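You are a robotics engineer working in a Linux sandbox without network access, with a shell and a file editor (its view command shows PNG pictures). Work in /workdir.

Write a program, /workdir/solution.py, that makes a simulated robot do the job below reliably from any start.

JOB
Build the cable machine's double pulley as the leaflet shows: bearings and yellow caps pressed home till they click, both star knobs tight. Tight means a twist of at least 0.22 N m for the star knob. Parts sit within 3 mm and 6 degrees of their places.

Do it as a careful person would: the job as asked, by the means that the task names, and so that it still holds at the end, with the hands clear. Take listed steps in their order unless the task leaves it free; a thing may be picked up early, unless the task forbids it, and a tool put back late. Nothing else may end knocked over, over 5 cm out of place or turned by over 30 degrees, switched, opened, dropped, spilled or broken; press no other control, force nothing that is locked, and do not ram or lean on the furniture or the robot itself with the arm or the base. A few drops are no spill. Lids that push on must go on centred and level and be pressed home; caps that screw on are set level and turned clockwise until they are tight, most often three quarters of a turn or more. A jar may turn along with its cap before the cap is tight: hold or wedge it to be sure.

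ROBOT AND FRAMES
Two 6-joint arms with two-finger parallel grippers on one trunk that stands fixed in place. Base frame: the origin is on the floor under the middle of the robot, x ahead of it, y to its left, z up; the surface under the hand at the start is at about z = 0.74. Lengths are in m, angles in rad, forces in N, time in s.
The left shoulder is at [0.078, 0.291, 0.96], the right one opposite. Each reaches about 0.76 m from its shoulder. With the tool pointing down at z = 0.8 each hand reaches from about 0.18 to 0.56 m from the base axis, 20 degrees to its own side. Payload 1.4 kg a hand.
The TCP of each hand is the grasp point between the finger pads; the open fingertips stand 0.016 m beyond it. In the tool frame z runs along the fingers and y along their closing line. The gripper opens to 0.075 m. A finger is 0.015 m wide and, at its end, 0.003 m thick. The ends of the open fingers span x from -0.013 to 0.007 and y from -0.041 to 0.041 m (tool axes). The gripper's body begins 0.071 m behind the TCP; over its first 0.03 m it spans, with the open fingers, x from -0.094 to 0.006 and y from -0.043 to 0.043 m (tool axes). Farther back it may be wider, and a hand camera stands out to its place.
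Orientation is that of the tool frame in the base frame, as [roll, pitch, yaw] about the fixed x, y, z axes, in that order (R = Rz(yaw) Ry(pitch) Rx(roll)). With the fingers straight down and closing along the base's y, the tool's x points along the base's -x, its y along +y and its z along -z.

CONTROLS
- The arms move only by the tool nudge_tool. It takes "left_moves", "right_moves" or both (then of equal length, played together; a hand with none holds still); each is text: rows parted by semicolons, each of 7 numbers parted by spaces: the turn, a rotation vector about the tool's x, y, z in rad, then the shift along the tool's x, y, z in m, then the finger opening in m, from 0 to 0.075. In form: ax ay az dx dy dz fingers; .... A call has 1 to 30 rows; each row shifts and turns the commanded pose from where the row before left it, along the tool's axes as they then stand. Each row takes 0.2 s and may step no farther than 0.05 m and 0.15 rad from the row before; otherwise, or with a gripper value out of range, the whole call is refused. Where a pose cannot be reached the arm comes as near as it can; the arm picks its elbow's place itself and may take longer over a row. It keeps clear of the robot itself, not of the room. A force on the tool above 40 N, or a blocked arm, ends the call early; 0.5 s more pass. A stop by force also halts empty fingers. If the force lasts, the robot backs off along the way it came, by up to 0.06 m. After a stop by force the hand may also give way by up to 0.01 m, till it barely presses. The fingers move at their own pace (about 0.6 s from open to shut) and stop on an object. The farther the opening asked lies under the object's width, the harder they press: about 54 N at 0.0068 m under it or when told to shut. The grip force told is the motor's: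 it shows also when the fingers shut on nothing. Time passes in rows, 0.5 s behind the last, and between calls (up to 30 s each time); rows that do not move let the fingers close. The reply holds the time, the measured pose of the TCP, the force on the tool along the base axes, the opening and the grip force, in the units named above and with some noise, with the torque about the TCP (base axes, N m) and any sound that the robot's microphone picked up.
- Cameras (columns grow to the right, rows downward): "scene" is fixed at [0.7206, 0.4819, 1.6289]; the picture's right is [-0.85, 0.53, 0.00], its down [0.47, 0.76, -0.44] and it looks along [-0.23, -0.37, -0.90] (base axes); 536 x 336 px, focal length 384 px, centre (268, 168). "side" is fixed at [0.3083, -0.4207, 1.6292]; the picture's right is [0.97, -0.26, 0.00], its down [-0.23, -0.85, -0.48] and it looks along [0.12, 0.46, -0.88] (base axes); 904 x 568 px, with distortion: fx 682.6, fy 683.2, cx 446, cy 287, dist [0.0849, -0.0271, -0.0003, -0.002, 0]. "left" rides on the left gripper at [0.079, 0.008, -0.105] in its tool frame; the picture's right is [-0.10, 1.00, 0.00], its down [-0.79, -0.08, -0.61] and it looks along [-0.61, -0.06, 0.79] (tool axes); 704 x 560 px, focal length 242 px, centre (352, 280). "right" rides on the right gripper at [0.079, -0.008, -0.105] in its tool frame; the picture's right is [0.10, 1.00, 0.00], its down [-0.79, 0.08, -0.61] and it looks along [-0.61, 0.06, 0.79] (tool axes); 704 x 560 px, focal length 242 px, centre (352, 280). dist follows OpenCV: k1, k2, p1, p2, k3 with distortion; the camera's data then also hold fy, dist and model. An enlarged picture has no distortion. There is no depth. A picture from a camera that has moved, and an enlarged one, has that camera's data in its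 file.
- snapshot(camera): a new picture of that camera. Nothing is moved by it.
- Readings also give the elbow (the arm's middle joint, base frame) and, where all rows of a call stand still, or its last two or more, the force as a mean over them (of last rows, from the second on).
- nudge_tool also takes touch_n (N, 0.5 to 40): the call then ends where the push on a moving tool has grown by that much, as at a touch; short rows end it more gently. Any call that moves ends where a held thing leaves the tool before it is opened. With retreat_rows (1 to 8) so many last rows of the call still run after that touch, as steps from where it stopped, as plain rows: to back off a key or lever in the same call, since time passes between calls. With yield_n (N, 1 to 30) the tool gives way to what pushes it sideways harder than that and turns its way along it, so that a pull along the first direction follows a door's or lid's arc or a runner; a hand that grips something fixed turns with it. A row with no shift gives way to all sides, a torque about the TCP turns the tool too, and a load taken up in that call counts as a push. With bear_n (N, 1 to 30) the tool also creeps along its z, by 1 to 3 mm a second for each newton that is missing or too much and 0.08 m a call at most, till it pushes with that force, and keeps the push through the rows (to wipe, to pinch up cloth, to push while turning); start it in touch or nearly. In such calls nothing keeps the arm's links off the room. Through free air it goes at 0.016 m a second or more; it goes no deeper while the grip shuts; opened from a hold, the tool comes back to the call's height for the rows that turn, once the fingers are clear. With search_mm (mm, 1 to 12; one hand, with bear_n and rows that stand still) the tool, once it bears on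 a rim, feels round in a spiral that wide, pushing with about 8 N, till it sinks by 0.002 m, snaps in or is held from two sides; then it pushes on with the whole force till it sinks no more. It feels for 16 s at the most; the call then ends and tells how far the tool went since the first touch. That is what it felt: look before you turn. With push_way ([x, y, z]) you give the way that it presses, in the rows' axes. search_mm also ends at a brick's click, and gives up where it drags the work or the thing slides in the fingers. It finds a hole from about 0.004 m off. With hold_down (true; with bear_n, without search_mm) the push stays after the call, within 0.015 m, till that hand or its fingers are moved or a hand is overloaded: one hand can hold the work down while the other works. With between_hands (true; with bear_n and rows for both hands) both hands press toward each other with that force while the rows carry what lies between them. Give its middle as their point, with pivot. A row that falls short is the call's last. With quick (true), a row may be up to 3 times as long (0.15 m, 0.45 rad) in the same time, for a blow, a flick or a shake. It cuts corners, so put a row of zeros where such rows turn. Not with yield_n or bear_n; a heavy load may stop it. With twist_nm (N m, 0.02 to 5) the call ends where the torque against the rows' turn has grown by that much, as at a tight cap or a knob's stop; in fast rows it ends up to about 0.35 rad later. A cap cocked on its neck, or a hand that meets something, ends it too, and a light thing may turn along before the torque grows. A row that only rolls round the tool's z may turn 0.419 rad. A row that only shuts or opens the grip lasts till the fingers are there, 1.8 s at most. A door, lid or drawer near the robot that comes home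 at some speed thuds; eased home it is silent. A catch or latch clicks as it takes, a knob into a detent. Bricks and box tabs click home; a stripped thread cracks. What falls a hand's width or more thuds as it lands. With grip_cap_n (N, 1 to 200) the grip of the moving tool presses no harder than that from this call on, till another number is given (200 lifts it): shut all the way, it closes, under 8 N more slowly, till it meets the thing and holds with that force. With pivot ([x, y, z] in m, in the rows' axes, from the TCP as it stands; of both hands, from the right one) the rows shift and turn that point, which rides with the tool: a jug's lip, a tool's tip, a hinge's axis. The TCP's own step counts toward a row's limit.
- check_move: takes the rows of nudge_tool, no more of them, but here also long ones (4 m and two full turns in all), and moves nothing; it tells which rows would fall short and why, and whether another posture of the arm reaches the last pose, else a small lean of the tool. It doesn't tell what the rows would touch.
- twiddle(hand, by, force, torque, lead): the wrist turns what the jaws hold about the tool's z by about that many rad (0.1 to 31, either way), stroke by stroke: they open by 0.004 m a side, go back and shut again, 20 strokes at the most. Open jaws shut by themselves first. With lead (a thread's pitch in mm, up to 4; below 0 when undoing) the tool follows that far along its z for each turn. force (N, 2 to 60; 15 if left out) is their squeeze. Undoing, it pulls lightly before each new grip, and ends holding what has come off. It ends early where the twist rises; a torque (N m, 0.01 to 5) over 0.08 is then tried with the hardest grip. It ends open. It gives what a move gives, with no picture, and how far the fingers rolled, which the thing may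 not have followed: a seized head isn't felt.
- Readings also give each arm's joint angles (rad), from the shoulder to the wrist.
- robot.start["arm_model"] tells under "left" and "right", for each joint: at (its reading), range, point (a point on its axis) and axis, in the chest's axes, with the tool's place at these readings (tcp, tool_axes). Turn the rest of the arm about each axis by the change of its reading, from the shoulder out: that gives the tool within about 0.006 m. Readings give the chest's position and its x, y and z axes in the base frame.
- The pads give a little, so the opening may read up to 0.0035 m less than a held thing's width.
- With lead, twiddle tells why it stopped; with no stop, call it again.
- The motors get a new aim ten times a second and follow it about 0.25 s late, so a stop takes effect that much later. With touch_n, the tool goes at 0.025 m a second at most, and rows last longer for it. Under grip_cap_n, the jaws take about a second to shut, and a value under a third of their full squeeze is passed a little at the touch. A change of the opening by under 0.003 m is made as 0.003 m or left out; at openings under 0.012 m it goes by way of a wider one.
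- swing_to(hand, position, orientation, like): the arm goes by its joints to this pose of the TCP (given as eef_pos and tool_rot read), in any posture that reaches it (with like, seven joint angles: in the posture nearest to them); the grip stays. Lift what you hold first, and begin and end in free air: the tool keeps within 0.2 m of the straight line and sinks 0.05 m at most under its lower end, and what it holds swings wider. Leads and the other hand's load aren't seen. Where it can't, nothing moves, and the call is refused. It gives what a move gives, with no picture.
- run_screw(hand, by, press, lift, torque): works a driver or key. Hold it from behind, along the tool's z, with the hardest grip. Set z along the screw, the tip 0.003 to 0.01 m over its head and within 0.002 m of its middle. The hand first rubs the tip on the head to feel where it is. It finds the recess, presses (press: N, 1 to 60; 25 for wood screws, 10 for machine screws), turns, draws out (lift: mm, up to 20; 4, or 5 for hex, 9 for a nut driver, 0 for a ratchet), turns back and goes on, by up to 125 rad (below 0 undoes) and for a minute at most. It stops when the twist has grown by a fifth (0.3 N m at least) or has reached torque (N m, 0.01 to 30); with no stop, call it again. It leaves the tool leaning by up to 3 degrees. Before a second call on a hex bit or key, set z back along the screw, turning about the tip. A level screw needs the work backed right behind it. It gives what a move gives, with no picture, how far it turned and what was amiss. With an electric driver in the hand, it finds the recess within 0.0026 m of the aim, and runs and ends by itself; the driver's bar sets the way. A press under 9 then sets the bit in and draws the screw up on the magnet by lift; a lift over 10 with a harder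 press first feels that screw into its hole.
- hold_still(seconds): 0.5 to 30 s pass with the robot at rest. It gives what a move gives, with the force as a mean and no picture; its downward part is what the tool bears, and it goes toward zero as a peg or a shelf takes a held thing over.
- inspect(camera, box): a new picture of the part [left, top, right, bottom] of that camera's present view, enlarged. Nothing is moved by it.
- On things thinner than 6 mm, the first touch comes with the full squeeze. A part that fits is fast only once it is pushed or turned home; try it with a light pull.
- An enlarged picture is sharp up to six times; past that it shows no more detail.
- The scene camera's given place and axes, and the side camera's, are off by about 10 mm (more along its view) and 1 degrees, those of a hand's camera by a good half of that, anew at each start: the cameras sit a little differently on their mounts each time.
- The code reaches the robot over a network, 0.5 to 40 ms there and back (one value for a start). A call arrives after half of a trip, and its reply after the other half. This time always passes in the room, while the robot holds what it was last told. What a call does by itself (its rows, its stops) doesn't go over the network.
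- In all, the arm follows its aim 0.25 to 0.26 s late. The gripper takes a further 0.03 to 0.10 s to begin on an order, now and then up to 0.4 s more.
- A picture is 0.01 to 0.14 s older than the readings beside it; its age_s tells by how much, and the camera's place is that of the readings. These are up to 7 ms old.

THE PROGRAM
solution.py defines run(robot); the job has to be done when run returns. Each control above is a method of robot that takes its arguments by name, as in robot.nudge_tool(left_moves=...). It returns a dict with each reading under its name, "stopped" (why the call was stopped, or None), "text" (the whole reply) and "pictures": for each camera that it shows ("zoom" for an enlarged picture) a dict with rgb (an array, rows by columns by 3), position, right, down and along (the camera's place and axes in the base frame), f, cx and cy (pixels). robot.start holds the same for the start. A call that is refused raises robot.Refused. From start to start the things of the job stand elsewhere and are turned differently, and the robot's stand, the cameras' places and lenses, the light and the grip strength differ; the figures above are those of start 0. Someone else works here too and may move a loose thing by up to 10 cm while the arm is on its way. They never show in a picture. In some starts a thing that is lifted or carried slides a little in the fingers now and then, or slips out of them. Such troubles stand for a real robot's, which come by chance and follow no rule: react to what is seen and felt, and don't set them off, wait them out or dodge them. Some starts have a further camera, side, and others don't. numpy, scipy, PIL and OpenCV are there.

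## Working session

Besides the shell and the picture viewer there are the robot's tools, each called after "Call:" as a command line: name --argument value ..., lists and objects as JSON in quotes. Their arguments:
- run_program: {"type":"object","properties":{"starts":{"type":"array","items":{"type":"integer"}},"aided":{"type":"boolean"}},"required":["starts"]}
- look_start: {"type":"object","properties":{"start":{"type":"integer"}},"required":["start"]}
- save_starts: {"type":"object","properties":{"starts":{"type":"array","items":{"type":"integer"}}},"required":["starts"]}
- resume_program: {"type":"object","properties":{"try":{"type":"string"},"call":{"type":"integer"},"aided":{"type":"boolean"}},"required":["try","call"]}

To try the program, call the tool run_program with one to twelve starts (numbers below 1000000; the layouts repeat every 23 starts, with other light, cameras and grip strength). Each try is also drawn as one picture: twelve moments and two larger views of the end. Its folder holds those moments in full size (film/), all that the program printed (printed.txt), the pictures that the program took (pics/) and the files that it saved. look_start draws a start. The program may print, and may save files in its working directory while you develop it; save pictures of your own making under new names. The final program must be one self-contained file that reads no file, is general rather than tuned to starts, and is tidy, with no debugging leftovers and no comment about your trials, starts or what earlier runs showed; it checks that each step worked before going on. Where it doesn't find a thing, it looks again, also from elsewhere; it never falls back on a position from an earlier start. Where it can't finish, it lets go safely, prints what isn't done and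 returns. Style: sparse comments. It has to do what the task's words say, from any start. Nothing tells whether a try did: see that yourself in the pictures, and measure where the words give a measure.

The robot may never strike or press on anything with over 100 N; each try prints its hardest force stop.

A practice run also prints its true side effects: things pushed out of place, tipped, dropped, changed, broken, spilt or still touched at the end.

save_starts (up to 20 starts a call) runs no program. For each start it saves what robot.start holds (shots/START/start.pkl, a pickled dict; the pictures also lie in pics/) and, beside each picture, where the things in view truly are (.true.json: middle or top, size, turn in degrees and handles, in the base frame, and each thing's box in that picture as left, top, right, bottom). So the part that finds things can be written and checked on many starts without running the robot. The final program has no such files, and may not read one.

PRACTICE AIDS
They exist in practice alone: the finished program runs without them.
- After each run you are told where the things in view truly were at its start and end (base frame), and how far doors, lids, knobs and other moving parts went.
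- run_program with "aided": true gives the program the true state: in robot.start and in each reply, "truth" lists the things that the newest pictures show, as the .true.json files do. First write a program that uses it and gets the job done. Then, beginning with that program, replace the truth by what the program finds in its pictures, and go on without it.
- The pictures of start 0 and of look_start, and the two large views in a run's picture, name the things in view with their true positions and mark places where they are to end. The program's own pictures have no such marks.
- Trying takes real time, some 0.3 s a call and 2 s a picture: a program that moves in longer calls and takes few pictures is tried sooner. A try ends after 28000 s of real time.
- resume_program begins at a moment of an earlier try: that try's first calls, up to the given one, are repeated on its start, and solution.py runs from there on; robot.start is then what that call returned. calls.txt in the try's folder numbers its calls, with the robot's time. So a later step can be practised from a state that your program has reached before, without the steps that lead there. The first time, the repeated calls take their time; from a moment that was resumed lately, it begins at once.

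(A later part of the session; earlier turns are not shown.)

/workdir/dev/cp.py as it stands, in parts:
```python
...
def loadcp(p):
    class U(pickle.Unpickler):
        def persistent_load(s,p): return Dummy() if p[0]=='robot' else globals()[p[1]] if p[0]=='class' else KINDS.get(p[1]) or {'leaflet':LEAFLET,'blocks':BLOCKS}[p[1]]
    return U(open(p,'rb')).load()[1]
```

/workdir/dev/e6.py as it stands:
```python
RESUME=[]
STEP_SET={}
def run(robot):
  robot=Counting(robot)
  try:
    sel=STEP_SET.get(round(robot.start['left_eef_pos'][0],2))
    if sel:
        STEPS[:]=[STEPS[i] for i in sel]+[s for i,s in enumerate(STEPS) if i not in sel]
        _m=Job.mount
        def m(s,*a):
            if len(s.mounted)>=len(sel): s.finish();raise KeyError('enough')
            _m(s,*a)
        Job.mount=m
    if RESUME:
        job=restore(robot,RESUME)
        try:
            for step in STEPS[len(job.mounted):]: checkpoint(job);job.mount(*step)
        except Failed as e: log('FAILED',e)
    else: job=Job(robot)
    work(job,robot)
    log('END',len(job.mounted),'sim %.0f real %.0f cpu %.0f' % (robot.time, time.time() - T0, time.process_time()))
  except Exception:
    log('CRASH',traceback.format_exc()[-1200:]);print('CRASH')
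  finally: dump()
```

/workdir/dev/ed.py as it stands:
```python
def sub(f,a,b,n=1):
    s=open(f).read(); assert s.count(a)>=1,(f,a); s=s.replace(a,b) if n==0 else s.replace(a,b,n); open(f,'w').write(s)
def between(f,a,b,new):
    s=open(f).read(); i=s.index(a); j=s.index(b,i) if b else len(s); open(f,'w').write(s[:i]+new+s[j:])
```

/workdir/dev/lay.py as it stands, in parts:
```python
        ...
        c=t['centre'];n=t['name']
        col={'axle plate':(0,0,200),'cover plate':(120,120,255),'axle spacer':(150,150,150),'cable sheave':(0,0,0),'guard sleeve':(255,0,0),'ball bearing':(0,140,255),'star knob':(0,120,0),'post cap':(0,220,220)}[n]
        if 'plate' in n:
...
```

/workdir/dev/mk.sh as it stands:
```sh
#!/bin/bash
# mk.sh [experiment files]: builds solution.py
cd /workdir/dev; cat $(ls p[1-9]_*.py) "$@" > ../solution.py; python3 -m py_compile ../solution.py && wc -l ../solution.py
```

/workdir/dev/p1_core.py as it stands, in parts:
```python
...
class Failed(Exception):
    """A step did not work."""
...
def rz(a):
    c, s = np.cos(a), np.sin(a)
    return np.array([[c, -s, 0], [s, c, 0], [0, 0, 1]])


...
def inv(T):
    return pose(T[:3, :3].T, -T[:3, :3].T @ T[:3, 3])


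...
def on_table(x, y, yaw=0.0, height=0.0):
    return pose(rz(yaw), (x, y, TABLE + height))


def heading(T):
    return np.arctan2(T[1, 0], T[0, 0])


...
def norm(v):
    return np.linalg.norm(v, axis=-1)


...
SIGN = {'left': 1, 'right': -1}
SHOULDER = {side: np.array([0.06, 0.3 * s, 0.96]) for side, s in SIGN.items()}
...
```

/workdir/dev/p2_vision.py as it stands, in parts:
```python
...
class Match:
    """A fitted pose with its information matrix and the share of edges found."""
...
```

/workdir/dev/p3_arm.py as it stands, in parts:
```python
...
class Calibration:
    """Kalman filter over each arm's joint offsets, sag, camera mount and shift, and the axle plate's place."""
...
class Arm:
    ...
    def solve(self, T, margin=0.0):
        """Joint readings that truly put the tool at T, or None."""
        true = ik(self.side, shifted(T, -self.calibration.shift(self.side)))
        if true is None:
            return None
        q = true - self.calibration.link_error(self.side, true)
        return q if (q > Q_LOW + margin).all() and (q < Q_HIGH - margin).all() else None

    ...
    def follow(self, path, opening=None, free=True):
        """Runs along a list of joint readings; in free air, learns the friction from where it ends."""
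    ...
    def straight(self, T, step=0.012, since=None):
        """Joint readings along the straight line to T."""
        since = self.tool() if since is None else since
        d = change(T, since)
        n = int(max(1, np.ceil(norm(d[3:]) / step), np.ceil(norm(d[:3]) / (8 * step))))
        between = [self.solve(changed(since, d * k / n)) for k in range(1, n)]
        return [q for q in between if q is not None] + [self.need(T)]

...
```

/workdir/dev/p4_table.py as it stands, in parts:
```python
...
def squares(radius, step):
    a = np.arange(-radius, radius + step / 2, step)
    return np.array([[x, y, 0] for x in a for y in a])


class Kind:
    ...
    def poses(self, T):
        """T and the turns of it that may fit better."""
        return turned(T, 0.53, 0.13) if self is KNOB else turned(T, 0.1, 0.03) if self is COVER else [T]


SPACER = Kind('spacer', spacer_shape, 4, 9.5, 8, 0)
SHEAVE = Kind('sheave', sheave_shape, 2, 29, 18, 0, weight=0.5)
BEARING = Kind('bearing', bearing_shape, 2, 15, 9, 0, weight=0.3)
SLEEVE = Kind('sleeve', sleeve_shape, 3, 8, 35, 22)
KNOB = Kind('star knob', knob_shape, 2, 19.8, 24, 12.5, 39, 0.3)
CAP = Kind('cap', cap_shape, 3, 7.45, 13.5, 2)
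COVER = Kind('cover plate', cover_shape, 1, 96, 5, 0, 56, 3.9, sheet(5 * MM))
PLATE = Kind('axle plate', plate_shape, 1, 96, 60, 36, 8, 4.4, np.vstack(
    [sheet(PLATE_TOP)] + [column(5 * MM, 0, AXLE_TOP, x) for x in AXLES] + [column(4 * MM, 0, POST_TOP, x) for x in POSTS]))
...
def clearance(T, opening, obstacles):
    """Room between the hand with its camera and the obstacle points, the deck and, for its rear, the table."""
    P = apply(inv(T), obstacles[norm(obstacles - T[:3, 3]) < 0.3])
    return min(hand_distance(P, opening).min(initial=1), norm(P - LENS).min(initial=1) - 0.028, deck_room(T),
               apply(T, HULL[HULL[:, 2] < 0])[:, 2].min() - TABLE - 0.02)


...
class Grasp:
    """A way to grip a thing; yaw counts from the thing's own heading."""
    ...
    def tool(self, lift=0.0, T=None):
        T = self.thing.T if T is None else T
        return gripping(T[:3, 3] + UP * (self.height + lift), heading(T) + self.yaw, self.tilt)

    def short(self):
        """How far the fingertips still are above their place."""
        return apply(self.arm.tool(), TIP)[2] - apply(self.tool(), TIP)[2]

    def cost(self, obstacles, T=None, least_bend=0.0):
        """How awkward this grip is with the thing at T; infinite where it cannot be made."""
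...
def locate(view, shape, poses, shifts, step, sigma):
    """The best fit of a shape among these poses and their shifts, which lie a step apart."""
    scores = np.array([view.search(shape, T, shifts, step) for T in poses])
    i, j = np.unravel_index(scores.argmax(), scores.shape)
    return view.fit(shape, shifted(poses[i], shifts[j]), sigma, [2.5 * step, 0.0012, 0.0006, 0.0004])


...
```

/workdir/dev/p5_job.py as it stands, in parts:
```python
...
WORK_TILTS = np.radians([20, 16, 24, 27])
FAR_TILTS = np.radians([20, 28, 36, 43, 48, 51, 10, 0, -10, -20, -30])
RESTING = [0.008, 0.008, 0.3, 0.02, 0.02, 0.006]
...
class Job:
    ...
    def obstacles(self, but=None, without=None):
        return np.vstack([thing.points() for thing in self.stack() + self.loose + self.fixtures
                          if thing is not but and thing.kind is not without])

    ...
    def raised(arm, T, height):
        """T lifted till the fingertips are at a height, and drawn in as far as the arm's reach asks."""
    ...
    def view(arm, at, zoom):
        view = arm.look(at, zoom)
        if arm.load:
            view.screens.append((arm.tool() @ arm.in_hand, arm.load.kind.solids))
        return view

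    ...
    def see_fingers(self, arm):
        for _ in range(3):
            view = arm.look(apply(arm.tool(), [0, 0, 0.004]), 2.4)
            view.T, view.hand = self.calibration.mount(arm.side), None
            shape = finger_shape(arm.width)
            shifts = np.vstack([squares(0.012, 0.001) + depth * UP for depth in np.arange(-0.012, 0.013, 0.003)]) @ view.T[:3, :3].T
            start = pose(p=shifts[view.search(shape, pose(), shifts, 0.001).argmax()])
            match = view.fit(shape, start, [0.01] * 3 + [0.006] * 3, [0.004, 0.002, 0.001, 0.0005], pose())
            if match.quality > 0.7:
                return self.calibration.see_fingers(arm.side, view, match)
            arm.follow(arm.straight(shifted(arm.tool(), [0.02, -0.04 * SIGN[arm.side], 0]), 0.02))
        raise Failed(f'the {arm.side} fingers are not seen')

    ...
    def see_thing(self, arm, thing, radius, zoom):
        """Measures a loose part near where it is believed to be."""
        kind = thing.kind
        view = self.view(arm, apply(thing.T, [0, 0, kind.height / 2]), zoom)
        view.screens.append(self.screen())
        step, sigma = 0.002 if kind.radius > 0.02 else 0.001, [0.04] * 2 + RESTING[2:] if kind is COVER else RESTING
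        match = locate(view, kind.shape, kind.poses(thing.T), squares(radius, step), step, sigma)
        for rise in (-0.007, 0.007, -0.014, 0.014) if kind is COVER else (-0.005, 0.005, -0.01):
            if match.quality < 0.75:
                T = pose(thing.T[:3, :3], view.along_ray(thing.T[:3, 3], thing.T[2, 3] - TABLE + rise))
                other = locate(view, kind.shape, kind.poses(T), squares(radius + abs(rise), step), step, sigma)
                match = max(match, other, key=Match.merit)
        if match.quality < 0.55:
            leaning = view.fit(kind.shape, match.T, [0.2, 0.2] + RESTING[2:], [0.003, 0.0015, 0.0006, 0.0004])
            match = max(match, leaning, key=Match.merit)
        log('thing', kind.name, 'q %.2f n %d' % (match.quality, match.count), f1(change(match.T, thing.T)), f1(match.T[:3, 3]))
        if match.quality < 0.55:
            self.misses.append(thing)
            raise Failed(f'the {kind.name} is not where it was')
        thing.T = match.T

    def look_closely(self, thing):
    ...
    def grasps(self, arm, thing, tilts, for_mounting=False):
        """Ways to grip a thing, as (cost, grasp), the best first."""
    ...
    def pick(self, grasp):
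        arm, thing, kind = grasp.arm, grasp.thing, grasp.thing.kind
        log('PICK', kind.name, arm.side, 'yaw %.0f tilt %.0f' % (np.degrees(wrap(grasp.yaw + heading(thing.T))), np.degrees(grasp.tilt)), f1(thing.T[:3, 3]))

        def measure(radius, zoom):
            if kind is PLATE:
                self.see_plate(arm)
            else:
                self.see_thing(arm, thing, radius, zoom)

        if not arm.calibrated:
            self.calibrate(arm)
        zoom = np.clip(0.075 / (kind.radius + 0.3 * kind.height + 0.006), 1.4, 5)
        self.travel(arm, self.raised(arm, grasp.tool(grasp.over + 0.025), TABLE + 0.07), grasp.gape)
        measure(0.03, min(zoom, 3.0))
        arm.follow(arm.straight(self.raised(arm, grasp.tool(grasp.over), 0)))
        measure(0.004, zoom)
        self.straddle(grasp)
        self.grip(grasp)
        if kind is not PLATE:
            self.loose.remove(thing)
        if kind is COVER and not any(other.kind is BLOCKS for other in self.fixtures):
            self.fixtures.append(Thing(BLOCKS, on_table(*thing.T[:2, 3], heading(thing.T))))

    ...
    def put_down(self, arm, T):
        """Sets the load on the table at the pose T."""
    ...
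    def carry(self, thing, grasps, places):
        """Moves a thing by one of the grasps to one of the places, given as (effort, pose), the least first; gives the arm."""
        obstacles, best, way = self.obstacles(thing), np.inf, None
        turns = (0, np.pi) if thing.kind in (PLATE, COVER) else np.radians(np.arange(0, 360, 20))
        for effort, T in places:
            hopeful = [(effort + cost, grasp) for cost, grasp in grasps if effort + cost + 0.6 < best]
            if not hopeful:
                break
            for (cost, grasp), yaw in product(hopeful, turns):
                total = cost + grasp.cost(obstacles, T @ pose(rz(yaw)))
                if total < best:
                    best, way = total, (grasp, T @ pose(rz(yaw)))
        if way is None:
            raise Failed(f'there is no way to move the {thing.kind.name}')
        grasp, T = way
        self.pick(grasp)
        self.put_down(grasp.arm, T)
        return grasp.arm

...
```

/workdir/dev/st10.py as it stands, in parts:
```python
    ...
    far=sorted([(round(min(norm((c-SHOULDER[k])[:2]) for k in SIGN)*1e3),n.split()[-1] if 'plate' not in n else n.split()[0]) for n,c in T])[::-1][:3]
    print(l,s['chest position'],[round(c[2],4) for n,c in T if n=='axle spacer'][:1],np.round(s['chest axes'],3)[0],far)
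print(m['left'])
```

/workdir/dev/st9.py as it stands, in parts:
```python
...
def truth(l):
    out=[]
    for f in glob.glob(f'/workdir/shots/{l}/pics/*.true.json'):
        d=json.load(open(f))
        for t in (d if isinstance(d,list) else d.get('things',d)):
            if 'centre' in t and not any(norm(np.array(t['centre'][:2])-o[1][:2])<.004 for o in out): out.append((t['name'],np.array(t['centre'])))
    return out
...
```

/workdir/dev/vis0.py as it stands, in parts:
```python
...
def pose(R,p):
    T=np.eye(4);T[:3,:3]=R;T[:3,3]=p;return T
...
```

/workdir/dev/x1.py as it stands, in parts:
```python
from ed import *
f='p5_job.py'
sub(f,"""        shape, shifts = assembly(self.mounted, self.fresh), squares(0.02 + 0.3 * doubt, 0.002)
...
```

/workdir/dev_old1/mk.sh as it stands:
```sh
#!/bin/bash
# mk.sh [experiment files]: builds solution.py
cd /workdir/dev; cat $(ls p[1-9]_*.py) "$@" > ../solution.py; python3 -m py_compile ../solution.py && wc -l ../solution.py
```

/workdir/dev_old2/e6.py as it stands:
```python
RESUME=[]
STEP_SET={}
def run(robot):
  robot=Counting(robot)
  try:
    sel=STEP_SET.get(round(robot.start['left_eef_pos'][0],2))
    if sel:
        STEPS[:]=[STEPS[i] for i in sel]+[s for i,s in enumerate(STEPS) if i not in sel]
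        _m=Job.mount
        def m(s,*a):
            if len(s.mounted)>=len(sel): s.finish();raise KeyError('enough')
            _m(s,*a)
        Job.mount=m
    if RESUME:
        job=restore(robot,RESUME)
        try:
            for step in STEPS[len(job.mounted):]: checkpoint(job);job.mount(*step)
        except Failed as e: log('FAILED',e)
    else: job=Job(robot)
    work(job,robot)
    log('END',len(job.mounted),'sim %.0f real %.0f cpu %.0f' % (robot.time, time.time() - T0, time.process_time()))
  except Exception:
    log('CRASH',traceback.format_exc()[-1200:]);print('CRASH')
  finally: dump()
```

View /workdir/pics/m.png

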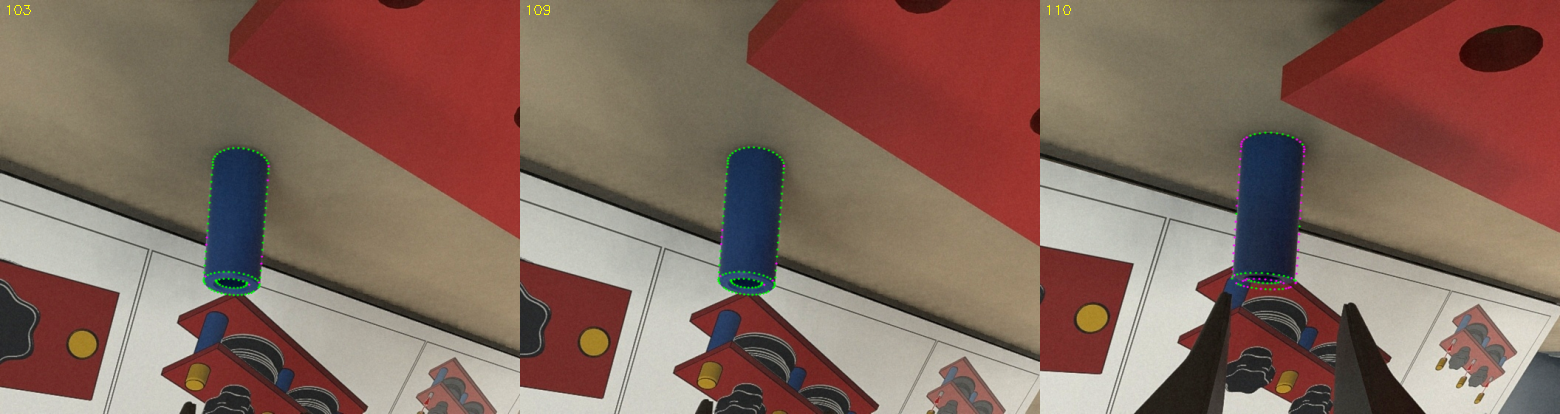

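```bash
cd /workdir; for f in runs/0{19,20,21,22,23}_start*/out.txt; do awk -v f=$f '/PICK/{t=0; for(i=1;i<=NF;i++) if($i=="tilt") t=$(i+1); n=0; p=$0} /thing/{n++; if(t>=43&&n==2){split(f,a,"/"); sub(/ \[.*/,"",p); s=$0; sub(/.* q /,"q ",s); sub(/\] \[.*/,"]",s); print a[2],p,s}}' $f; done 2>/dev/null | cut -c1-140
```

```text
019_start1 555/102 PICK cover plate left yaw 1 tilt 43 q 0.80 n 202 [-0.5 14.5 0.3 -0.8 -2.7 0.4]
019_start1 589/106 PICK cover plate left yaw 1 tilt 43 q 0.82 n 205 [-1.3 13.9 -3.6 -0.9 -2.0 0.1]
019_start1 629/110 PICK cover plate left yaw 1 tilt 43 q 0.81 n 204 [1.2 14.0 2.7 -0.7 -1.9 0.4]
019_start10 333/65 PICK spacer left yaw 0 tilt 43 q 0.96 n 93 [2.4 0.4 -10.0 -0.4 0.8 -0.4]
019_start10 1344/189 PICK cap left yaw 0 tilt 43 q 0.89 n 81 [1.8 -1.4 99.9 0.7 3.5 1.8]
019_start10 1368/193 PICK cap left yaw 0 tilt 43 q 0.95 n 87 [1.5 -1.7 -6.1 -0.2 1.7 1.4]
019_start11 425/81 PICK spacer left yaw -15 tilt 43 q 0.96 n 93 [1.0 -0.4 -1.8 -0.1 1.0 -1.1]
019_start11 543/104 PICK sleeve right yaw 15 tilt 43 q 0.94 n 105 [-0.8 0.1 63.1 -0.5 0.9 0.5]
019_start2 507/99 PICK cover plate left yaw -3 tilt 43 q 0.78 n 198 [7.1 18.1 8.8 -1.3 -0.9 -0.2]
019_start2 1314/176 PICK cap right yaw 15 tilt 43 q 0.99 n 91 [-1.3 -0.3 72.0 -0.9 -0.4 0.1]
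019_start3 156/35 PICK sheave left yaw 15 tilt 43 q 0.75 n 98 [0.3 3.7 -46.3 0.5 -1.9 -0.9]
019_start4 486/99 PICK sleeve right yaw 30 tilt 54 q 0.77 n 81 [-0.4 -0.0 -102.9 1.4 1.7 0.5]
019_start5 339/70 PICK spacer left yaw -15 tilt 43 q 0.89 n 85 [2.1 1.6 -2.0 1.7 0.1 0.2]
019_start5 1076/178 PICK star knob left yaw 20 tilt 49 1081/179 FAILED the star knob is not where it was ['mount', 'fetch', 'bring', 'carry'
019_start6 530/108 PICK sleeve right yaw 15 tilt 43 q 0.96 n 106 [-4.5 -0.9 126.1 -0.2 -0.6 0.3]
019_start7 157/32 PICK sheave left yaw 0 tilt 49 q 0.65 n 75 [2.8 0.6 -22.4 -1.6 3.4 -0.8]
019_start7 560/107 PICK cover plate left yaw -2 tilt 43 q 0.77 n 196 [2.7 -1.3 -0.3 -0.9 -0.7 0.1]
019_start8 445/85 PICK spacer left yaw -15 tilt 43 q 0.97 n 94 [1.1 1.0 -4.5 -0.2 0.3 -0.7]
019_start8 612/116 PICK cover plate right yaw 0 tilt 43 q 0.81 n 205 [0.9 -0.5 1.9 -1.2 1.6 -0.3]
020_start1 677/113 PICK cover plate left yaw 1 tilt 43 q 0.81 n 205 [1.0 15.9 3.2 -0.2 -0.4 -0.1]
020_start11 504/90 PICK spacer left yaw -15 tilt 43 q 0.90 n 87 [0.4 0.6 0.5 -1.0 -2.1 -0.9]
020_start11 633/114 PICK sleeve right yaw 30 tilt 43 q 0.92 n 102 [-1.5 -0.9 141.1 -1.2 2.0 0.4]
020_start11 750/130 PICK cover plate left yaw -5 tilt 43 q 0.79 n 198 [-2.0 -4.8 -1.7 -0.3 -2.3 1.8]
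020_start25 557/108 PICK cover plate left yaw -1 tilt 43 q 0.73 n 183 [9.8 21.6 11.3 -1.9 -2.3 0.0]
020_start25 1351/187 PICK cap right yaw 15 tilt 43 q 0.97 n 89 [-0.5 -0.9 -69.6 -0.2 -2.2 0.3]
020_start26 160/36 PICK sheave left yaw 15 tilt 43 q 0.66 n 83 [0.0 1.2 -9.5 0.6 1.1 -2.0]
020_start27 502/107 PICK sleeve right yaw 30 tilt 54 q 0.72 n 71 [0.7 0.3 27.7 1.6 3.8 -1.0]
020_start30 148/31 PICK sheave left yaw 0 tilt 49 q 0.77 n 89 [4.1 -1.1 15.9 -1.0 0.4 -0.0]
020_start30 508/103 PICK cover plate left yaw -1 tilt 43 q 0.90 n 224 [1.3 1.2 -3.2 -1.4 -2.3 0.2]
020_start31 506/84 PICK spacer left yaw -15 tilt 43 q 0.96 n 93 [-0.4 0.1 -17.6 -0.1 -0.5 -0.1]
020_start31 678/113 PICK sleeve right yaw 45 tilt 54 q 0.88 n 95 [1.0 1.5 93.1 -3.6 1.5 -0.1]
020_start31 717/118 PICK sleeve right yaw 45 tilt 54 q 0.94 n 102 [0.7 1.4 120.1 -2.6 0.1 -1.7]
020_start31 754/123 PICK sleeve right yaw 30 tilt 54 q 0.89 n 96 [0.8 0.1 -132.0 -1.0 0.6 -0.8]
020_start33 350/74 PICK spacer left yaw 0 tilt 43 q 0.91 n 89 [0.7 -0.6 75.1 -0.1 -0.6 -0.2]
020_start33 399/84 PICK sleeve right yaw 30 tilt 43 q 1.00 n 110 [-1.0 0.6 135.2 -1.0 1.5 0.2]
020_start33 454/93 PICK sleeve left yaw -45 tilt 49 q 0.92 n 101 [-4.0 2.7 35.2 -1.9 -1.1 1.1]
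020_start33 505/102 PICK sleeve right yaw 15 tilt 43 q 0.97 n 107 [-1.6 0.4 131.9 -0.7 1.8 0.5]
020_start33 1306/197 PICK cap left yaw 15 tilt 43 q 0.87 n 80 [0.2 -1.4 -93.7 0.0 3.2 2.9]
020_start33 1341/202 PICK cap left yaw -15 tilt 43 q 0.89 n 81 [-0.3 -1.9 106.6 -1.6 2.5 0.4]
020_start5 320/70 PICK spacer left yaw -15 tilt 43 q 0.93 n 90 [1.7 2.2 -3.0 0.7 0.9 0.1]
020_start6 541/108 PICK sleeve right yaw 15 tilt 43 q 0.95 n 106 [-5.9 -1.1 -86.5 -0.4 0.1 0.2]
020_start6 1011/149 PICK star knob right yaw 40 tilt 49 q 0.58 n 65 [-0.4 3.3 13.9 -2.9 -3.1 0.3]
021_start24 527/107 PICK sleeve right yaw 15 tilt 43 q 0.96 n 106 [-1.0 -0.1 121.7 0.2 -1.3 0.9]
021_start24 584/117 PICK cover plate left yaw 1 tilt 43 q 0.79 n 197 [-1.2 14.5 -2.7 -0.7 -1.4 0.4]
021_start54 393/78 PICK spacer left yaw -15 tilt 43 q 0.95 n 92 [0.4 0.7 -4.5 -0.4 -0.5 -0.3]
021_start54 557/111 PICK cover plate right yaw 1 tilt 43 q 0.79 n 198 [2.8 -2.9 4.5 -0.9 1.9 0.2]
021_start56 469/89 PICK spacer left yaw 0 tilt 43 q 0.97 n 94 [2.2 0.6 1.5 -0.4 0.6 -0.9]
021_start56 550/106 PICK sleeve right yaw 30 tilt 43 q 0.96 n 106 [1.3 1.8 144.9 0.6 -0.0 -0.2]
021_start56 613/115 PICK sleeve right yaw 15 tilt 43 q 0.91 n 101 [-2.7 -0.1 -133.7 0.2 -0.4 0.3]
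021_start56 997/158 PICK star knob left yaw -35 tilt 43 q 0.79 n 89 [-1.2 0.1 0.5 0.3 0.2 0.6]
021_start56 1388/202 PICK cap left yaw 0 tilt 43 q 0.93 n 85 [-0.5 -1.8 67.1 -0.9 1.5 1.1]
021_start56 1412/206 PICK cap left yaw 0 tilt 49 q 0.90 n 83 [-0.0 0.2 -75.5 -1.9 -1.4 -1.2]
022_start12 432/92 PICK sleeve right yaw 30 tilt 49 q 0.77 n 83 [1.5 1.8 -149.1 -0.0 1.8 0.1]
022_start12 530/110 PICK cover plate left yaw -6 tilt 43 q 0.88 n 219 [-1.6 6.1 -5.8 -0.5 -0.3 0.1]
022_start13 439/99 PICK cover plate left yaw -7 tilt 43 q 0.78 n 195 [0.4 -1.2 1.3 -1.0 -1.6 0.1]
022_start15 233/54 PICK bearing right yaw 0 tilt 43 q 0.79 n 104 [-0.5 -0.6 -0.6 1.7 2.3 -0.6]
022_start15 476/103 PICK cover plate left yaw 12 tilt 43 q 0.76 n 190 [0.6 -4.3 -0.3 -0.6 -2.3 0.5]
022_start15 1119/175 PICK cap right yaw 0 tilt 43 q 0.97 n 88 [-2.2 0.1 47.6 -1.9 -0.7 0.5]
022_start16 336/69 PICK spacer right yaw 0 tilt 43 q 0.96 n 94 [-0.5 1.3 -36.9 0.3 -0.4 -0.4]
022_start16 476/95 PICK sleeve left yaw -15 tilt 49 q 0.84 n 94 [2.7 0.8 -102.1 0.3 1.4 0.8]
022_start16 537/104 PICK cover plate left yaw -1 tilt 43 q 0.79 n 195 [4.3 -3.8 7.2 0.9 -1.1 0.1]
022_start17 346/69 PICK spacer left yaw -15 tilt 43 q 0.71 n 69 [-0.1 0.3 -0.4 -0.2 -0.4 -1.4]
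022_start18 369/76 PICK spacer left yaw 0 tilt 43 q 0.98 n 96 [0.8 1.7 9.5 0.1 -1.6 -0.6]
022_start18 590/118 PICK cover plate left yaw 1 tilt 49 q 0.79 n 198 [3.1 3.3 8.9 -0.8 -0.5 -0.2]
022_start20 207/48 PICK bearing left yaw 30 tilt 43 q 0.95 n 125 [2.6 3.5 134.9 1.3 2.1 -2.9]
022_start20 299/67 PICK spacer left yaw 0 tilt 43 q 0.97 n 95 [2.1 3.1 24.8 1.8 1.0 -1.8]
022_start20 431/97 PICK sleeve left yaw -15 tilt 49 q 0.60 n 65 [-0.7 0.1 0.8 1.1 -2.1 -0.1]
022_start21 346/72 PICK spacer left yaw 0 tilt 43 q 0.98 n 95 [2.2 2.4 -59.0 0.1 -2.5 -0.8]
022_start21 401/82 PICK spacer left yaw 15 tilt 43 q 0.82 n 80 [2.1 -1.3 -2.5 0.5 3.8 -3.0]
022_start21 432/86 PICK spacer left yaw 0 tilt 43 q 0.98 n 95 [3.5 1.3 9.0 1.2 1.3 -5.7]
022_start21 546/112 PICK sleeve left yaw -15 tilt 54 q 0.89 n 98 [-0.4 0.9 -125.7 -1.4 -1.8 0.2]
022_start21 1356/198 PICK cap right yaw 15 tilt 43 q 0.99 n 90 [-2.1 -0.2 3.8 -0.7 -0.2 -0.7]
023_start35 574/109 PICK sleeve right yaw 24 tilt 51 q 0.77 n 84 [0.1 0.6 111.8 0.4 -0.3 0.4]
023_start36 515/105 PICK cover plate left yaw -7 tilt 43 q 0.74 n 186 [2.6 -2.1 0.7 -1.0 -1.0 0.2]
023_start37 545/105 PICK cover plate left yaw -1 tilt 48 q 0.88 n 207 [-1.3 -0.9 -0.0 -1.2 -0.5 0.3]
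023_start37 589/110 PICK cover plate left yaw 1 tilt 48 q 0.84 n 213 [1.4 1.2 4.8 -1.7 -1.7 -0.1]
023_start37 686/124 PICK cover plate left yaw 1 tilt 48 q 0.80 n 204 [1.0 1.3 6.3 -2.9 2.3 1.0]
023_start42 545/113 PICK sleeve right yaw 26 tilt 43 q 0.89 n 98 [-0.2 0.4 119.3 -0.3 0.7 0.5]
023_start44 320/67 PICK spacer left yaw -4 tilt 43 q 0.98 n 95 [1.3 1.2 1.5 -0.2 -1.2 -0.3]
023_start44 372/78 PICK spacer left yaw 11 tilt 43 q 1.00 n 98 [2.8 -0.4 -3.2 1.9 -0.2 1.3]
023_start44 498/103 PICK sleeve right yaw 26 tilt 51 q 0.60 n 66 [-2.2 -1.9 125.0 5.4 -4.9 3.1]
023_start44 539/109 PICK sleeve right yaw 28 tilt 51 q 0.66 n 73 [14.1 -33.0 -155.3 4.1 -6.6 3.1]
023_start45 515/102 PICK cover plate left yaw 1 tilt 43 q 0.79 n 198 [-0.4 1.6 3.2 1.0 0.8 -0.5]
```

```bash
cd /workdir/dev; python3 - <<'E'
from ed import *
f='p5_job.py'
sub(f,"FAR_TILTS = np.radians([20, 28, 36, 43, 48, 51, 10, 0, -10, -20, -30])","FAR_TILTS = np.radians([20, 28, 36, 43, 48, 51, 54, 57, 10, 0, -10, -20, -30])")
sub(f,'''        for rise in (-0.007, 0.007, -0.014, 0.014) if kind is COVER else (-0.005, 0.005, -0.01):
''','''        if match.quality < 0.8:
            across = squares(0.012, step) @ view.T[:3, :3].T
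            match = max(match, locate(view, kind.shape, kind.poses(thing.T), across, step, sigma), key=Match.merit)
        for rise in (-0.007, 0.007, -0.014, 0.014) if kind is COVER else (-0.005, 0.005, -0.01):
''')
sub(f,'''            raise Failed(f'the {kind.name} is not where it was')
        thing.T = match.T
''','''            raise Failed(f'the {kind.name} is not where it was')
        thing.T = match.T if kind in (COVER, KNOB) else match.T @ pose(rz(heading(thing.T) - heading(match.T)))
''')
sub(f,'''        arm.follow(arm.straight(self.raised(arm, grasp.tool(grasp.over), 0)))
        measure(0.004, zoom)
''','''        for _ in range(3):
            before = thing.T
            arm.follow(arm.straight(self.raised(arm, grasp.tool(grasp.over), 0)))
            measure(0.004, zoom)
            if norm((thing.T - before)[:3, 3]) < 0.004:
                break
''')
sub(f,'''                total = cost + grasp.cost(obstacles, T @ pose(rz(yaw)))''','''                total = cost + grasp.landing().cost(obstacles, T @ pose(rz(yaw)))''')
sub(f,'''        self.put_down(grasp.arm, T)
        return grasp.arm''','''        self.put_down(grasp.arm, grasp.landing().tool(0, T) @ inv(grasp.tool(0, T)) @ T)
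        return grasp.arm''')
sub('p4_table.py','''    def short(self):''','''    def landing(self):
        """The grasp when the thing is put down: off its blocks, a flat hand has to rise for its camera to clear the table."""
        return Grasp(self.arm, self.thing, self.yaw, self.tilt - 0.11) if self.thing.propped and self.tilt > 0.8 else self

    def short(self):''')
E
cat > t16.py <<'E'
# far picks with the true places, for every layout
from st9 import *
NAMES = {'axle spacer': SPACER, 'cable sheave': SHEAVE, 'ball bearing': BEARING, 'guard sleeve': SLEEVE, 'star knob': KNOB, 'post cap': CAP, 'cover plate': COVER, 'axle plate': PLATE}
for r in ['023_start44','023_start37','022_start18','020_start27','020_start30','022_start17','023_start35','022_start20','022_start16']:
    cps=sorted(glob.glob(f'/workdir/runs/{r}/cp*.pkl'));job=loadcp(cps[0]);T=truth(int(r.split('start')[1])%23)
    job.calibration=Calibration();job.setbacks=Counter();job.random=np.random.default_rng(0)
    for a in job.arms: a.calibration=job.calibration
    for th in job.loose:
        c=[c for n,c in T if NAMES[n] is th.kind and norm(c[:2]-th.T[:2,3])<.05]
        if c:
            if th.kind is COVER:
                for fx in job.fixtures: fx.T[:2,3]+=c[0][:2]-th.T[:2,3]
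            th.T[:2,3]=c[0][:2]
    order=[SPACER,SHEAVE,BEARING,SLEEVE,COVER,KNOB,CAP];every=job.loose
    for th in every:
        d=min(norm((th.T[:3,3]-s)[:2]) for s in SHOULDER.values())
        if d<.65: continue
        job.loose=[o for o in every if order.index(o.kind)>=order.index(th.kind)]
        g=sorted(sum((job.grasps(arm,th,FAR_TILTS)[:4] for arm in job.arms),[]),key=lambda g:g[0])
        ob=job.obstacles(th)
        print(r,th.kind.name,'%.0f'%(d*1e3),' | '.join('%s %.0f c%.1f q%.2f r%.0f%s'%(gr.arm.side[0],np.degrees(gr.tilt),c,gr.arm.solve(gr.tool())[2],1e3*clearance(gr.tool(),gr.gape,ob),'' if np.isfinite(gr.landing().cost(ob[:0],on_table(.5,.3*SIGN[gr.arm.side],-gr.yaw))) else ' NOLAND') for c,gr in g[:4]))
E
python3 t16.py
```

```text
023_start44 sleeve 677 l 54 c0.9 q0.98 r12 | l 51 c1.0 q0.87 r15 | l 54 c1.2 q0.83 r14 | l 48 c1.3 q0.73 r19
023_start44 spacer 657 l 43 c1.1 q0.78 r14 | l 43 c1.2 q0.76 r14 | l 48 c1.4 q0.99 r7 | l 48 c1.5 q0.98 r7
023_start37 cover plate 664 r 51 c2.2 q0.83 r14 | l 51 c2.2 q0.82 r14 | r 48 c2.6 q0.69 r22 | l 48 c2.6 q0.68 r22
022_start18 cover plate 674 l 51 c2.5 q0.71 r14 | l 48 c3.1 q0.52 r20 | l 54 c3.2 q0.84 r7 | r 54 c4.2 q0.51 r7Traceback (most recent call last):
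  File "/workdir/dev/t16.py", line 5, in <module>
    cps=sorted(glob.glob(f'/workdir/runs/{r}/cp*.pkl'));job=loadcp(cps[0]);T=truth(int(r.split('start')[1])%23)
                                                                   ~~~^^^
IndexError: list index out of range
```

```bash
cd /workdir/dev; sed -i "s/'020_start27','020_start30',//" t16.py; python3 t16.py | tail -n +5; df -h /workdir | tail -1; ./mk.sh hooks.py e6.py
```

```text
022_start17 spacer 671 l 48 c2.5 q0.68 r7 | l 48 c2.5 q0.83 r3 | l 43 c3.0 q0.51 r5 | l 43 c3.4 q0.50 r3
023_start35 sleeve 664 r 51 c0.6 q1.02 r21 | r 51 c0.6 q1.01 r21 | r 54 c0.6 q1.11 r14 | r 54 c0.6 q1.11 r14
022_start20 sleeve 660 l 51 c0.6 q1.05 r18 | l 54 c0.6 q1.14 r14 | l 48 c0.7 q0.95 r18 | l 54 c0.7 q1.03 r14
022_start16 sleeve 658 l 48 c0.5 q0.99 r29 | l 51 c0.6 q1.09 r21 | l 51 c0.6 q1.06 r21 | l 54 c0.6 q1.18 r14
/dev/vda        252G  5.1G   77G   7% /
2060 ../solution.py
```

Call:
run_program --starts '[67,60,50,53,41,40]'

```text
start 67: the program ran to its end; ended at 175 s after 156 calls; force stops 0; side effects: none; picture: runs/025_start67/film.png
truly, at the start (base frame, m): axle plate middle [0.494, 0.07, 0.77], turned -88.0 degrees; axle spacer middle [0.391, 0.219, 0.744], turned -82.0 degrees; axle spacer middle [0.681, 0.267, 0.744], turned -145.0 degrees; cable sheave middle [0.476, 0.34, 0.749], turned -88.0 degrees; axle spacer middle [0.709, 0.405, 0.744], turned 172.0 degrees; axle spacer middle [0.411, 0.317, 0.744], turned 68.0 degrees; cable sheave middle [0.469, 0.245, 0.749], turned 67.0 degrees; guard sleeve middle [0.679, 0.026, 0.757], turned -32.0 degrees; guard sleeve middle [0.363, -0.005, 0.757], turned 18.0 degrees; guard sleeve middle [0.427, -0.195, 0.757], turned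 61.0 degrees; cover plate middle [0.602, 0.083, 0.756], turned -91.0 degrees; ball bearing middle [0.597, -0.045, 0.744], turned -1.0 degrees; star knob middle [0.282, -0.032, 0.752], turned 69.0 degrees; ball bearing middle [0.363, 0.062, 0.744], turned 36.0 degrees; star knob middle [0.491, -0.233, 0.752], turned 179.0 degrees; post cap middle [0.56, -0.166, 0.747], turned 161.0 degrees
truly, at the end (base frame, m): axle plate middle [0.494, 0.07, 0.77], turned -88.0 degrees; axle spacer middle [0.391, 0.219, 0.744], turned -82.0 degrees; axle spacer middle [0.681, 0.267, 0.744], turned -145.0 degrees; cable sheave middle [0.476, 0.34, 0.749], turned -88.0 degrees; axle spacer middle [0.709, 0.405, 0.744], turned 172.0 degrees; axle spacer middle [0.411, 0.317, 0.744], turned 68.0 degrees; cable sheave middle [0.469, 0.245, 0.749], turned 67.0 degrees; guard sleeve middle [0.679, 0.026, 0.757], turned -32.0 degrees; guard sleeve middle [0.363, -0.005, 0.757], turned 18.0 degrees; guard sleeve middle [0.427, -0.195, 0.757], turned 61.0 degrees; cover plate middle [0.602, 0.083, 0.756], turned -91.0 degrees; ball bearing middle [0.597, -0.045, 0.744], turned -1.0 degrees; star knob middle [0.282, -0.032, 0.752], turned 69.0 degrees; ball bearing middle [0.363, 0.062, 0.744], turned 36.0 degrees; star knob middle [0.491, -0.233, 0.752], turned 179.0 degrees; post cap middle [0.56, -0.166, 0.747], turned 161.0 degrees
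Not mounted: 4 x spacer, 2 x sheave, 2 x bearing, 3 x sleeve, 1 x cover plate, 2 x star knob, 3 x cap

start 60: the program ran to its end; ended at 2013 s after 1241 calls; force stops 0; side effects: none; picture: runs/025_start60/film.png
truly, at the start (base frame, m): axle plate middle [0.337, 0.059, 0.77], turned -43.0 degrees; axle spacer middle [0.466, 0.031, 0.744], turned 71.0 degrees; axle spacer middle [0.599, 0.365, 0.744], turned 62.0 degrees; cable sheave middle [0.394, 0.242, 0.749], turned -153.0 degrees; axle spacer middle [0.499, 0.299, 0.744], turned -5.0 degrees; axle spacer middle [0.572, 0.034, 0.744], turned 91.0 degrees; cable sheave middle [0.441, 0.356, 0.749], turned 98.0 degrees; guard sleeve middle [0.51, -0.304, 0.757], turned 13.0 degrees; guard sleeve middle [0.512, 0.155, 0.757], turned -109.0 degrees; guard sleeve middle [0.306, -0.299, 0.757], turned -10.0 degrees; cover plate middle [0.653, -0.001, 0.756], turned -90.0 degrees; ball bearing middle [0.573, 0.187, 0.744], turned 30.0 degrees; star knob middle [0.342, -0.09, 0.752], turned 54.0 degrees; ball bearing middle [0.642, 0.191, 0.744], turned -90.0 degrees; star knob middle [0.496, -0.081, 0.752], turned 10.0 degrees; post cap middle [0.579, -0.138, 0.747], turned -103.0 degrees
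truly, at the end (base frame, m): axle plate middle [0.282, 0.007, 0.77], turned -105.0 degrees; axle spacer middle [0.293, 0.046, 0.749], turned 13.0 degrees; axle spacer middle [0.292, 0.047, 0.775], turned -42.0 degrees; cable sheave middle [0.271, -0.033, 0.762], turned 118.0 degrees; axle spacer middle [0.271, -0.033, 0.749], turned -111.0 degrees; axle spacer middle [0.271, -0.033, 0.775], turned 89.0 degrees; cable sheave middle [0.292, 0.047, 0.762], turned -22.0 degrees; guard sleeve middle [0.281, 0.175, 0.757], turned 69.0 degrees; guard sleeve middle [0.282, 0.007, 0.762], turned 178.0 degrees; guard sleeve middle [0.259, -0.147, 0.757], turned 122.0 degrees; cover plate middle [0.653, -0.001, 0.756], turned -90.0 degrees; ball bearing middle [0.292, 0.047, 0.766], turned -59.0 degrees; star knob middle [0.342, -0.09, 0.752], turned 54.0 degrees; ball bearing middle [0.271, -0.033, 0.766], turned 172.0 degrees; star knob middle [0.496, -0.081, 0.752], turned 10.0 degrees; post cap middle [0.579, -0.138, 0.747], turned -103.0 degrees
Not mounted: 1 x sleeve, 1 x cover plate, 2 x star knob, 3 x cap

start 50: the program ran to its end; ended at 2106 s after 1233 calls; force stops 0; side effects: none; picture: runs/025_start50/film.png
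truly, at the start (base frame, m): axle plate middle [0.512, 0.108, 0.77], turned -86.0 degrees; axle spacer middle [0.677, 0.178, 0.744], turned -179.0 degrees; axle spacer middle [0.599, 0.189, 0.744], turned 139.0 degrees; cable sheave middle [0.354, 0.441, 0.749], turned 157.0 degrees; axle spacer middle [0.419, 0.322, 0.744], turned 64.0 degrees; axle spacer middle [0.368, 0.206, 0.744], turned -145.0 degrees; cable sheave middle [0.613, 0.269, 0.749], turned -61.0 degrees; guard sleeve middle [0.469, 0.248, 0.757], turned 134.0 degrees; guard sleeve middle [0.555, -0.249, 0.757], turned -76.0 degrees; guard sleeve middle [0.721, -0.076, 0.757], turned 124.0 degrees; cover plate middle [0.598, 0.059, 0.756], turned -88.0 degrees; ball bearing middle [0.577, 0.378, 0.744], turned -101.0 degrees; star knob middle [0.605, -0.085, 0.752], turned -26.0 degrees; ball bearing middle [0.65, 0.42, 0.744], turned -49.0 degrees; star knob middle [0.416, 0.129, 0.752], turned 144.0 degrees; post cap middle [0.474, -0.239, 0.747], turned 153.0 degrees
truly, at the end (base frame, m): axle plate middle [0.289, 0.001, 0.77], turned -105.0 degrees; axle spacer middle [0.278, -0.039, 0.775], turned 90.0 degrees; axle spacer middle [0.3, 0.041, 0.775], turned 33.0 degrees; cable sheave middle [0.278, -0.038, 0.762], turned 21.0 degrees; axle spacer middle [0.278, -0.039, 0.749], turned -42.0 degrees; axle spacer middle [0.299, 0.04, 0.749], turned 123.0 degrees; cable sheave middle [0.299, 0.041, 0.762], turned -167.0 degrees; guard sleeve middle [0.289, 0.001, 0.762], turned 30.0 degrees; guard sleeve middle [0.31, 0.079, 0.762], turned -1.0 degrees; guard sleeve middle [0.268, -0.078, 0.762], turned -175.0 degrees; cover plate middle [0.289, 0.0, 0.782], turned -105.0 degrees;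 ball bearing middle [0.299, 0.041, 0.766], turned 138.0 degrees; star knob middle [0.278, -0.039, 0.796], turned 17.0 degrees; ball bearing middle [0.278, -0.038, 0.766], turned -168.0 degrees; star knob middle [0.299, 0.041, 0.796], turned 155.0 degrees; post cap middle [0.289, 0.001, 0.792], turned -147.0 degrees
The double pulley is built.

start 53: the program ran to its end; ended at 710 s after 533 calls; force stops 0; side effects: none; picture: runs/025_start53/film.png
truly, at the start (base frame, m): axle plate middle [0.559, 0.056, 0.77], turned -93.0 degrees; axle spacer middle [0.669, 0.283, 0.744], turned -79.0 degrees; axle spacer middle [0.461, 0.188, 0.744], turned -139.0 degrees; cable sheave middle [0.445, 0.286, 0.749], turned 146.0 degrees; axle spacer middle [0.388, 0.044, 0.744], turned 172.0 degrees; axle spacer middle [0.564, 0.207, 0.744], turned 150.0 degrees; cable sheave middle [0.748, 0.315, 0.749], turned 112.0 degrees; guard sleeve middle [0.499, -0.049, 0.757], turned -74.0 degrees; guard sleeve middle [0.515, -0.327, 0.757], turned -159.0 degrees; guard sleeve middle [0.657, -0.326, 0.757], turned 35.0 degrees; cover plate middle [0.682, 0.149, 0.756], turned -92.0 degrees; ball bearing middle [0.567, 0.487, 0.744], turned 119.0 degrees; star knob middle [0.48, 0.076, 0.752], turned 100.0 degrees; ball bearing middle [0.505, 0.41, 0.744], turned -130.0 degrees; star knob middle [0.471, -0.214, 0.752], turned -86.0 degrees; post cap middle [0.476, -0.263, 0.747], turned 8.0 degrees
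truly, at the end (base frame, m): axle plate middle [0.311, 0.007, 0.77], turned -90.0 degrees; axle spacer middle [0.669, 0.283, 0.744], turned -79.0 degrees; axle spacer middle [0.312, 0.048, 0.749], turned 145.0 degrees; cable sheave middle [0.312, 0.049, 0.762], turned 55.0 degrees; axle spacer middle [0.388, 0.044, 0.744], turned 172.0 degrees; axle spacer middle [0.31, -0.034, 0.749], turned 60.0 degrees; cable sheave middle [0.748, 0.315, 0.749], turned 112.0 degrees; guard sleeve middle [0.499, -0.049, 0.757], turned -74.0 degrees; guard sleeve middle [0.515, -0.327, 0.757], turned -159.0 degrees; guard sleeve middle [0.657, -0.326, 0.757], turned 35.0 degrees; cover plate middle [0.682, 0.149, 0.756], turned -92.0 degrees; ball bearing middle [0.567, 0.487, 0.744], turned 119.0 degrees; star knob middle [0.48, 0.076, 0.752], turned 100.0 degrees; ball bearing middle [0.505, 0.41, 0.744], turned -130.0 degrees; star knob middle [0.471, -0.214, 0.752], turned -86.0 degrees; post cap middle [0.476, -0.263, 0.747], turned 8.0 degrees
Not mounted: 1 x sheave, 2 x bearing, 2 x spacer, 3 x sleeve, 1 x cover plate, 2 x star knob, 3 x cap

start 41: the program ran to its end; ended at 2581 s after 1538 calls; force stops 0; side effects: none; picture: runs/025_start41/film.png
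truly, at the start (base frame, m): axle plate middle [0.532, 0.172, 0.77], turned 178.0 degrees; axle spacer middle [0.687, 0.262, 0.744], turned 4.0 degrees; axle spacer middle [0.617, 0.374, 0.744], turned -26.0 degrees; cable sheave middle [0.552, 0.273, 0.749], turned -173.0 degrees; axle spacer middle [0.511, 0.367, 0.744], turned 174.0 degrees; axle spacer middle [0.671, 0.346, 0.744], turned 179.0 degrees; cable sheave middle [0.339, 0.314, 0.749], turned 161.0 degrees; guard sleeve middle [0.556, 0.083, 0.757], turned -178.0 degrees; guard sleeve middle [0.428, -0.23, 0.757], turned -7.0 degrees; guard sleeve middle [0.424, -0.153, 0.757], turned -96.0 degrees; cover plate middle [0.673, 0.02, 0.756], turned -90.0 degrees; ball bearing middle [0.529, -0.198, 0.744], turned 69.0 degrees; star knob middle [0.505, -0.269, 0.752], turned 128.0 degrees; ball bearing middle [0.489, 0.055, 0.744], turned -106.0 degrees; star knob middle [0.591, 0.024, 0.752], turned -62.0 degrees; post cap middle [0.603, -0.067, 0.747], turned -38.0 degrees
truly, at the end (base frame, m): axle plate middle [0.315, 0.0, 0.77], turned 71.0 degrees; axle spacer middle [0.328, 0.039, 0.775], turned -103.0 degrees; axle spacer middle [0.302, -0.04, 0.749], turned -117.0 degrees; cable sheave middle [0.302, -0.039, 0.762], turned 123.0 degrees; axle spacer middle [0.328, 0.038, 0.749], turned 65.0 degrees; axle spacer middle [0.302, -0.039, 0.775], turned 70.0 degrees; cable sheave middle [0.327, 0.039, 0.762], turned 82.0 degrees; guard sleeve middle [0.289, -0.077, 0.762], turned 103.0 degrees; guard sleeve middle [0.341, 0.076, 0.762], turned 50.0 degrees; guard sleeve middle [0.315, 0.0, 0.762], turned -17.0 degrees; cover plate middle [0.316, 0.0, 0.782], turned -109.0 degrees; ball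 bearing middle [0.327, 0.039, 0.766], turned 114.0 degrees; star knob middle [0.328, 0.039, 0.796], turned -73.0 degrees; ball bearing middle [0.302, -0.039, 0.766], turned -59.0 degrees; star knob middle [0.302, -0.039, 0.796], turned 164.0 degrees; post cap middle [0.289, -0.077, 0.792], turned 19.0 degrees
The double pulley is built.

start 40: the program ran to its end; ended at 968 s after 653 calls; force stops 0; side effects: none; picture: runs/025_start40/film.png
truly, at the start (base frame, m): axle plate middle [0.531, 0.046, 0.77], turned -96.0 degrees; axle spacer middle [0.64, 0.25, 0.744], turned -149.0 degrees; axle spacer middle [0.64, 0.343, 0.744], turned -154.0 degrees; cable sheave middle [0.46, 0.342, 0.749], turned 153.0 degrees; axle spacer middle [0.351, 0.157, 0.744], turned -158.0 degrees; axle spacer middle [0.683, 0.052, 0.744], turned 23.0 degrees; cable sheave middle [0.547, 0.341, 0.749], turned 169.0 degrees; guard sleeve middle [0.532, 0.186, 0.757], turned 79.0 degrees; guard sleeve middle [0.311, -0.011, 0.757], turned -110.0 degrees; guard sleeve middle [0.635, -0.191, 0.757], turned 37.0 degrees; cover plate middle [0.623, 0.07, 0.756], turned -90.0 degrees; ball bearing middle [0.427, 0.216, 0.744], turned -151.0 degrees; star knob middle [0.632, -0.089, 0.752], turned 34.0 degrees; ball bearing middle [0.368, 0.096, 0.744], turned -120.0 degrees; star knob middle [0.283, -0.083, 0.752], turned -10.0 degrees; post cap middle [0.439, -0.169, 0.747], turned -69.0 degrees
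truly, at the end (base frame, m): axle plate middle [0.385, 0.006, 0.77], turned -120.0 degrees; axle spacer middle [0.406, 0.041, 0.749], turned 89.0 degrees; axle spacer middle [0.364, -0.03, 0.775], turned 85.0 degrees; cable sheave middle [0.364, -0.029, 0.762], turned 29.0 degrees; axle spacer middle [0.364, -0.03, 0.749], turned -160.0 degrees; axle spacer middle [0.683, 0.052, 0.744], turned 23.0 degrees; cable sheave middle [0.406, 0.042, 0.762], turned 50.0 degrees; guard sleeve middle [0.532, 0.186, 0.757], turned 79.0 degrees; guard sleeve middle [0.311, -0.011, 0.757], turned -110.0 degrees; guard sleeve middle [0.635, -0.191, 0.757], turned 37.0 degrees; cover plate middle [0.623, 0.07, 0.756], turned -90.0 degrees; ball bearing middle [0.364, -0.029, 0.766], turned 104.0 degrees; star knob middle [0.632, -0.089, 0.752], turned 34.0 degrees; ball bearing middle [0.406, 0.042, 0.766], turned 151.0 degrees; star knob middle [0.283, -0.083, 0.752], turned -10.0 degrees; post cap middle [0.439, -0.169, 0.747], turned -69.0 degrees
Not mounted: 1 x spacer, 3 x sleeve, 1 x cover plate, 2 x star knob, 3 x cap
```

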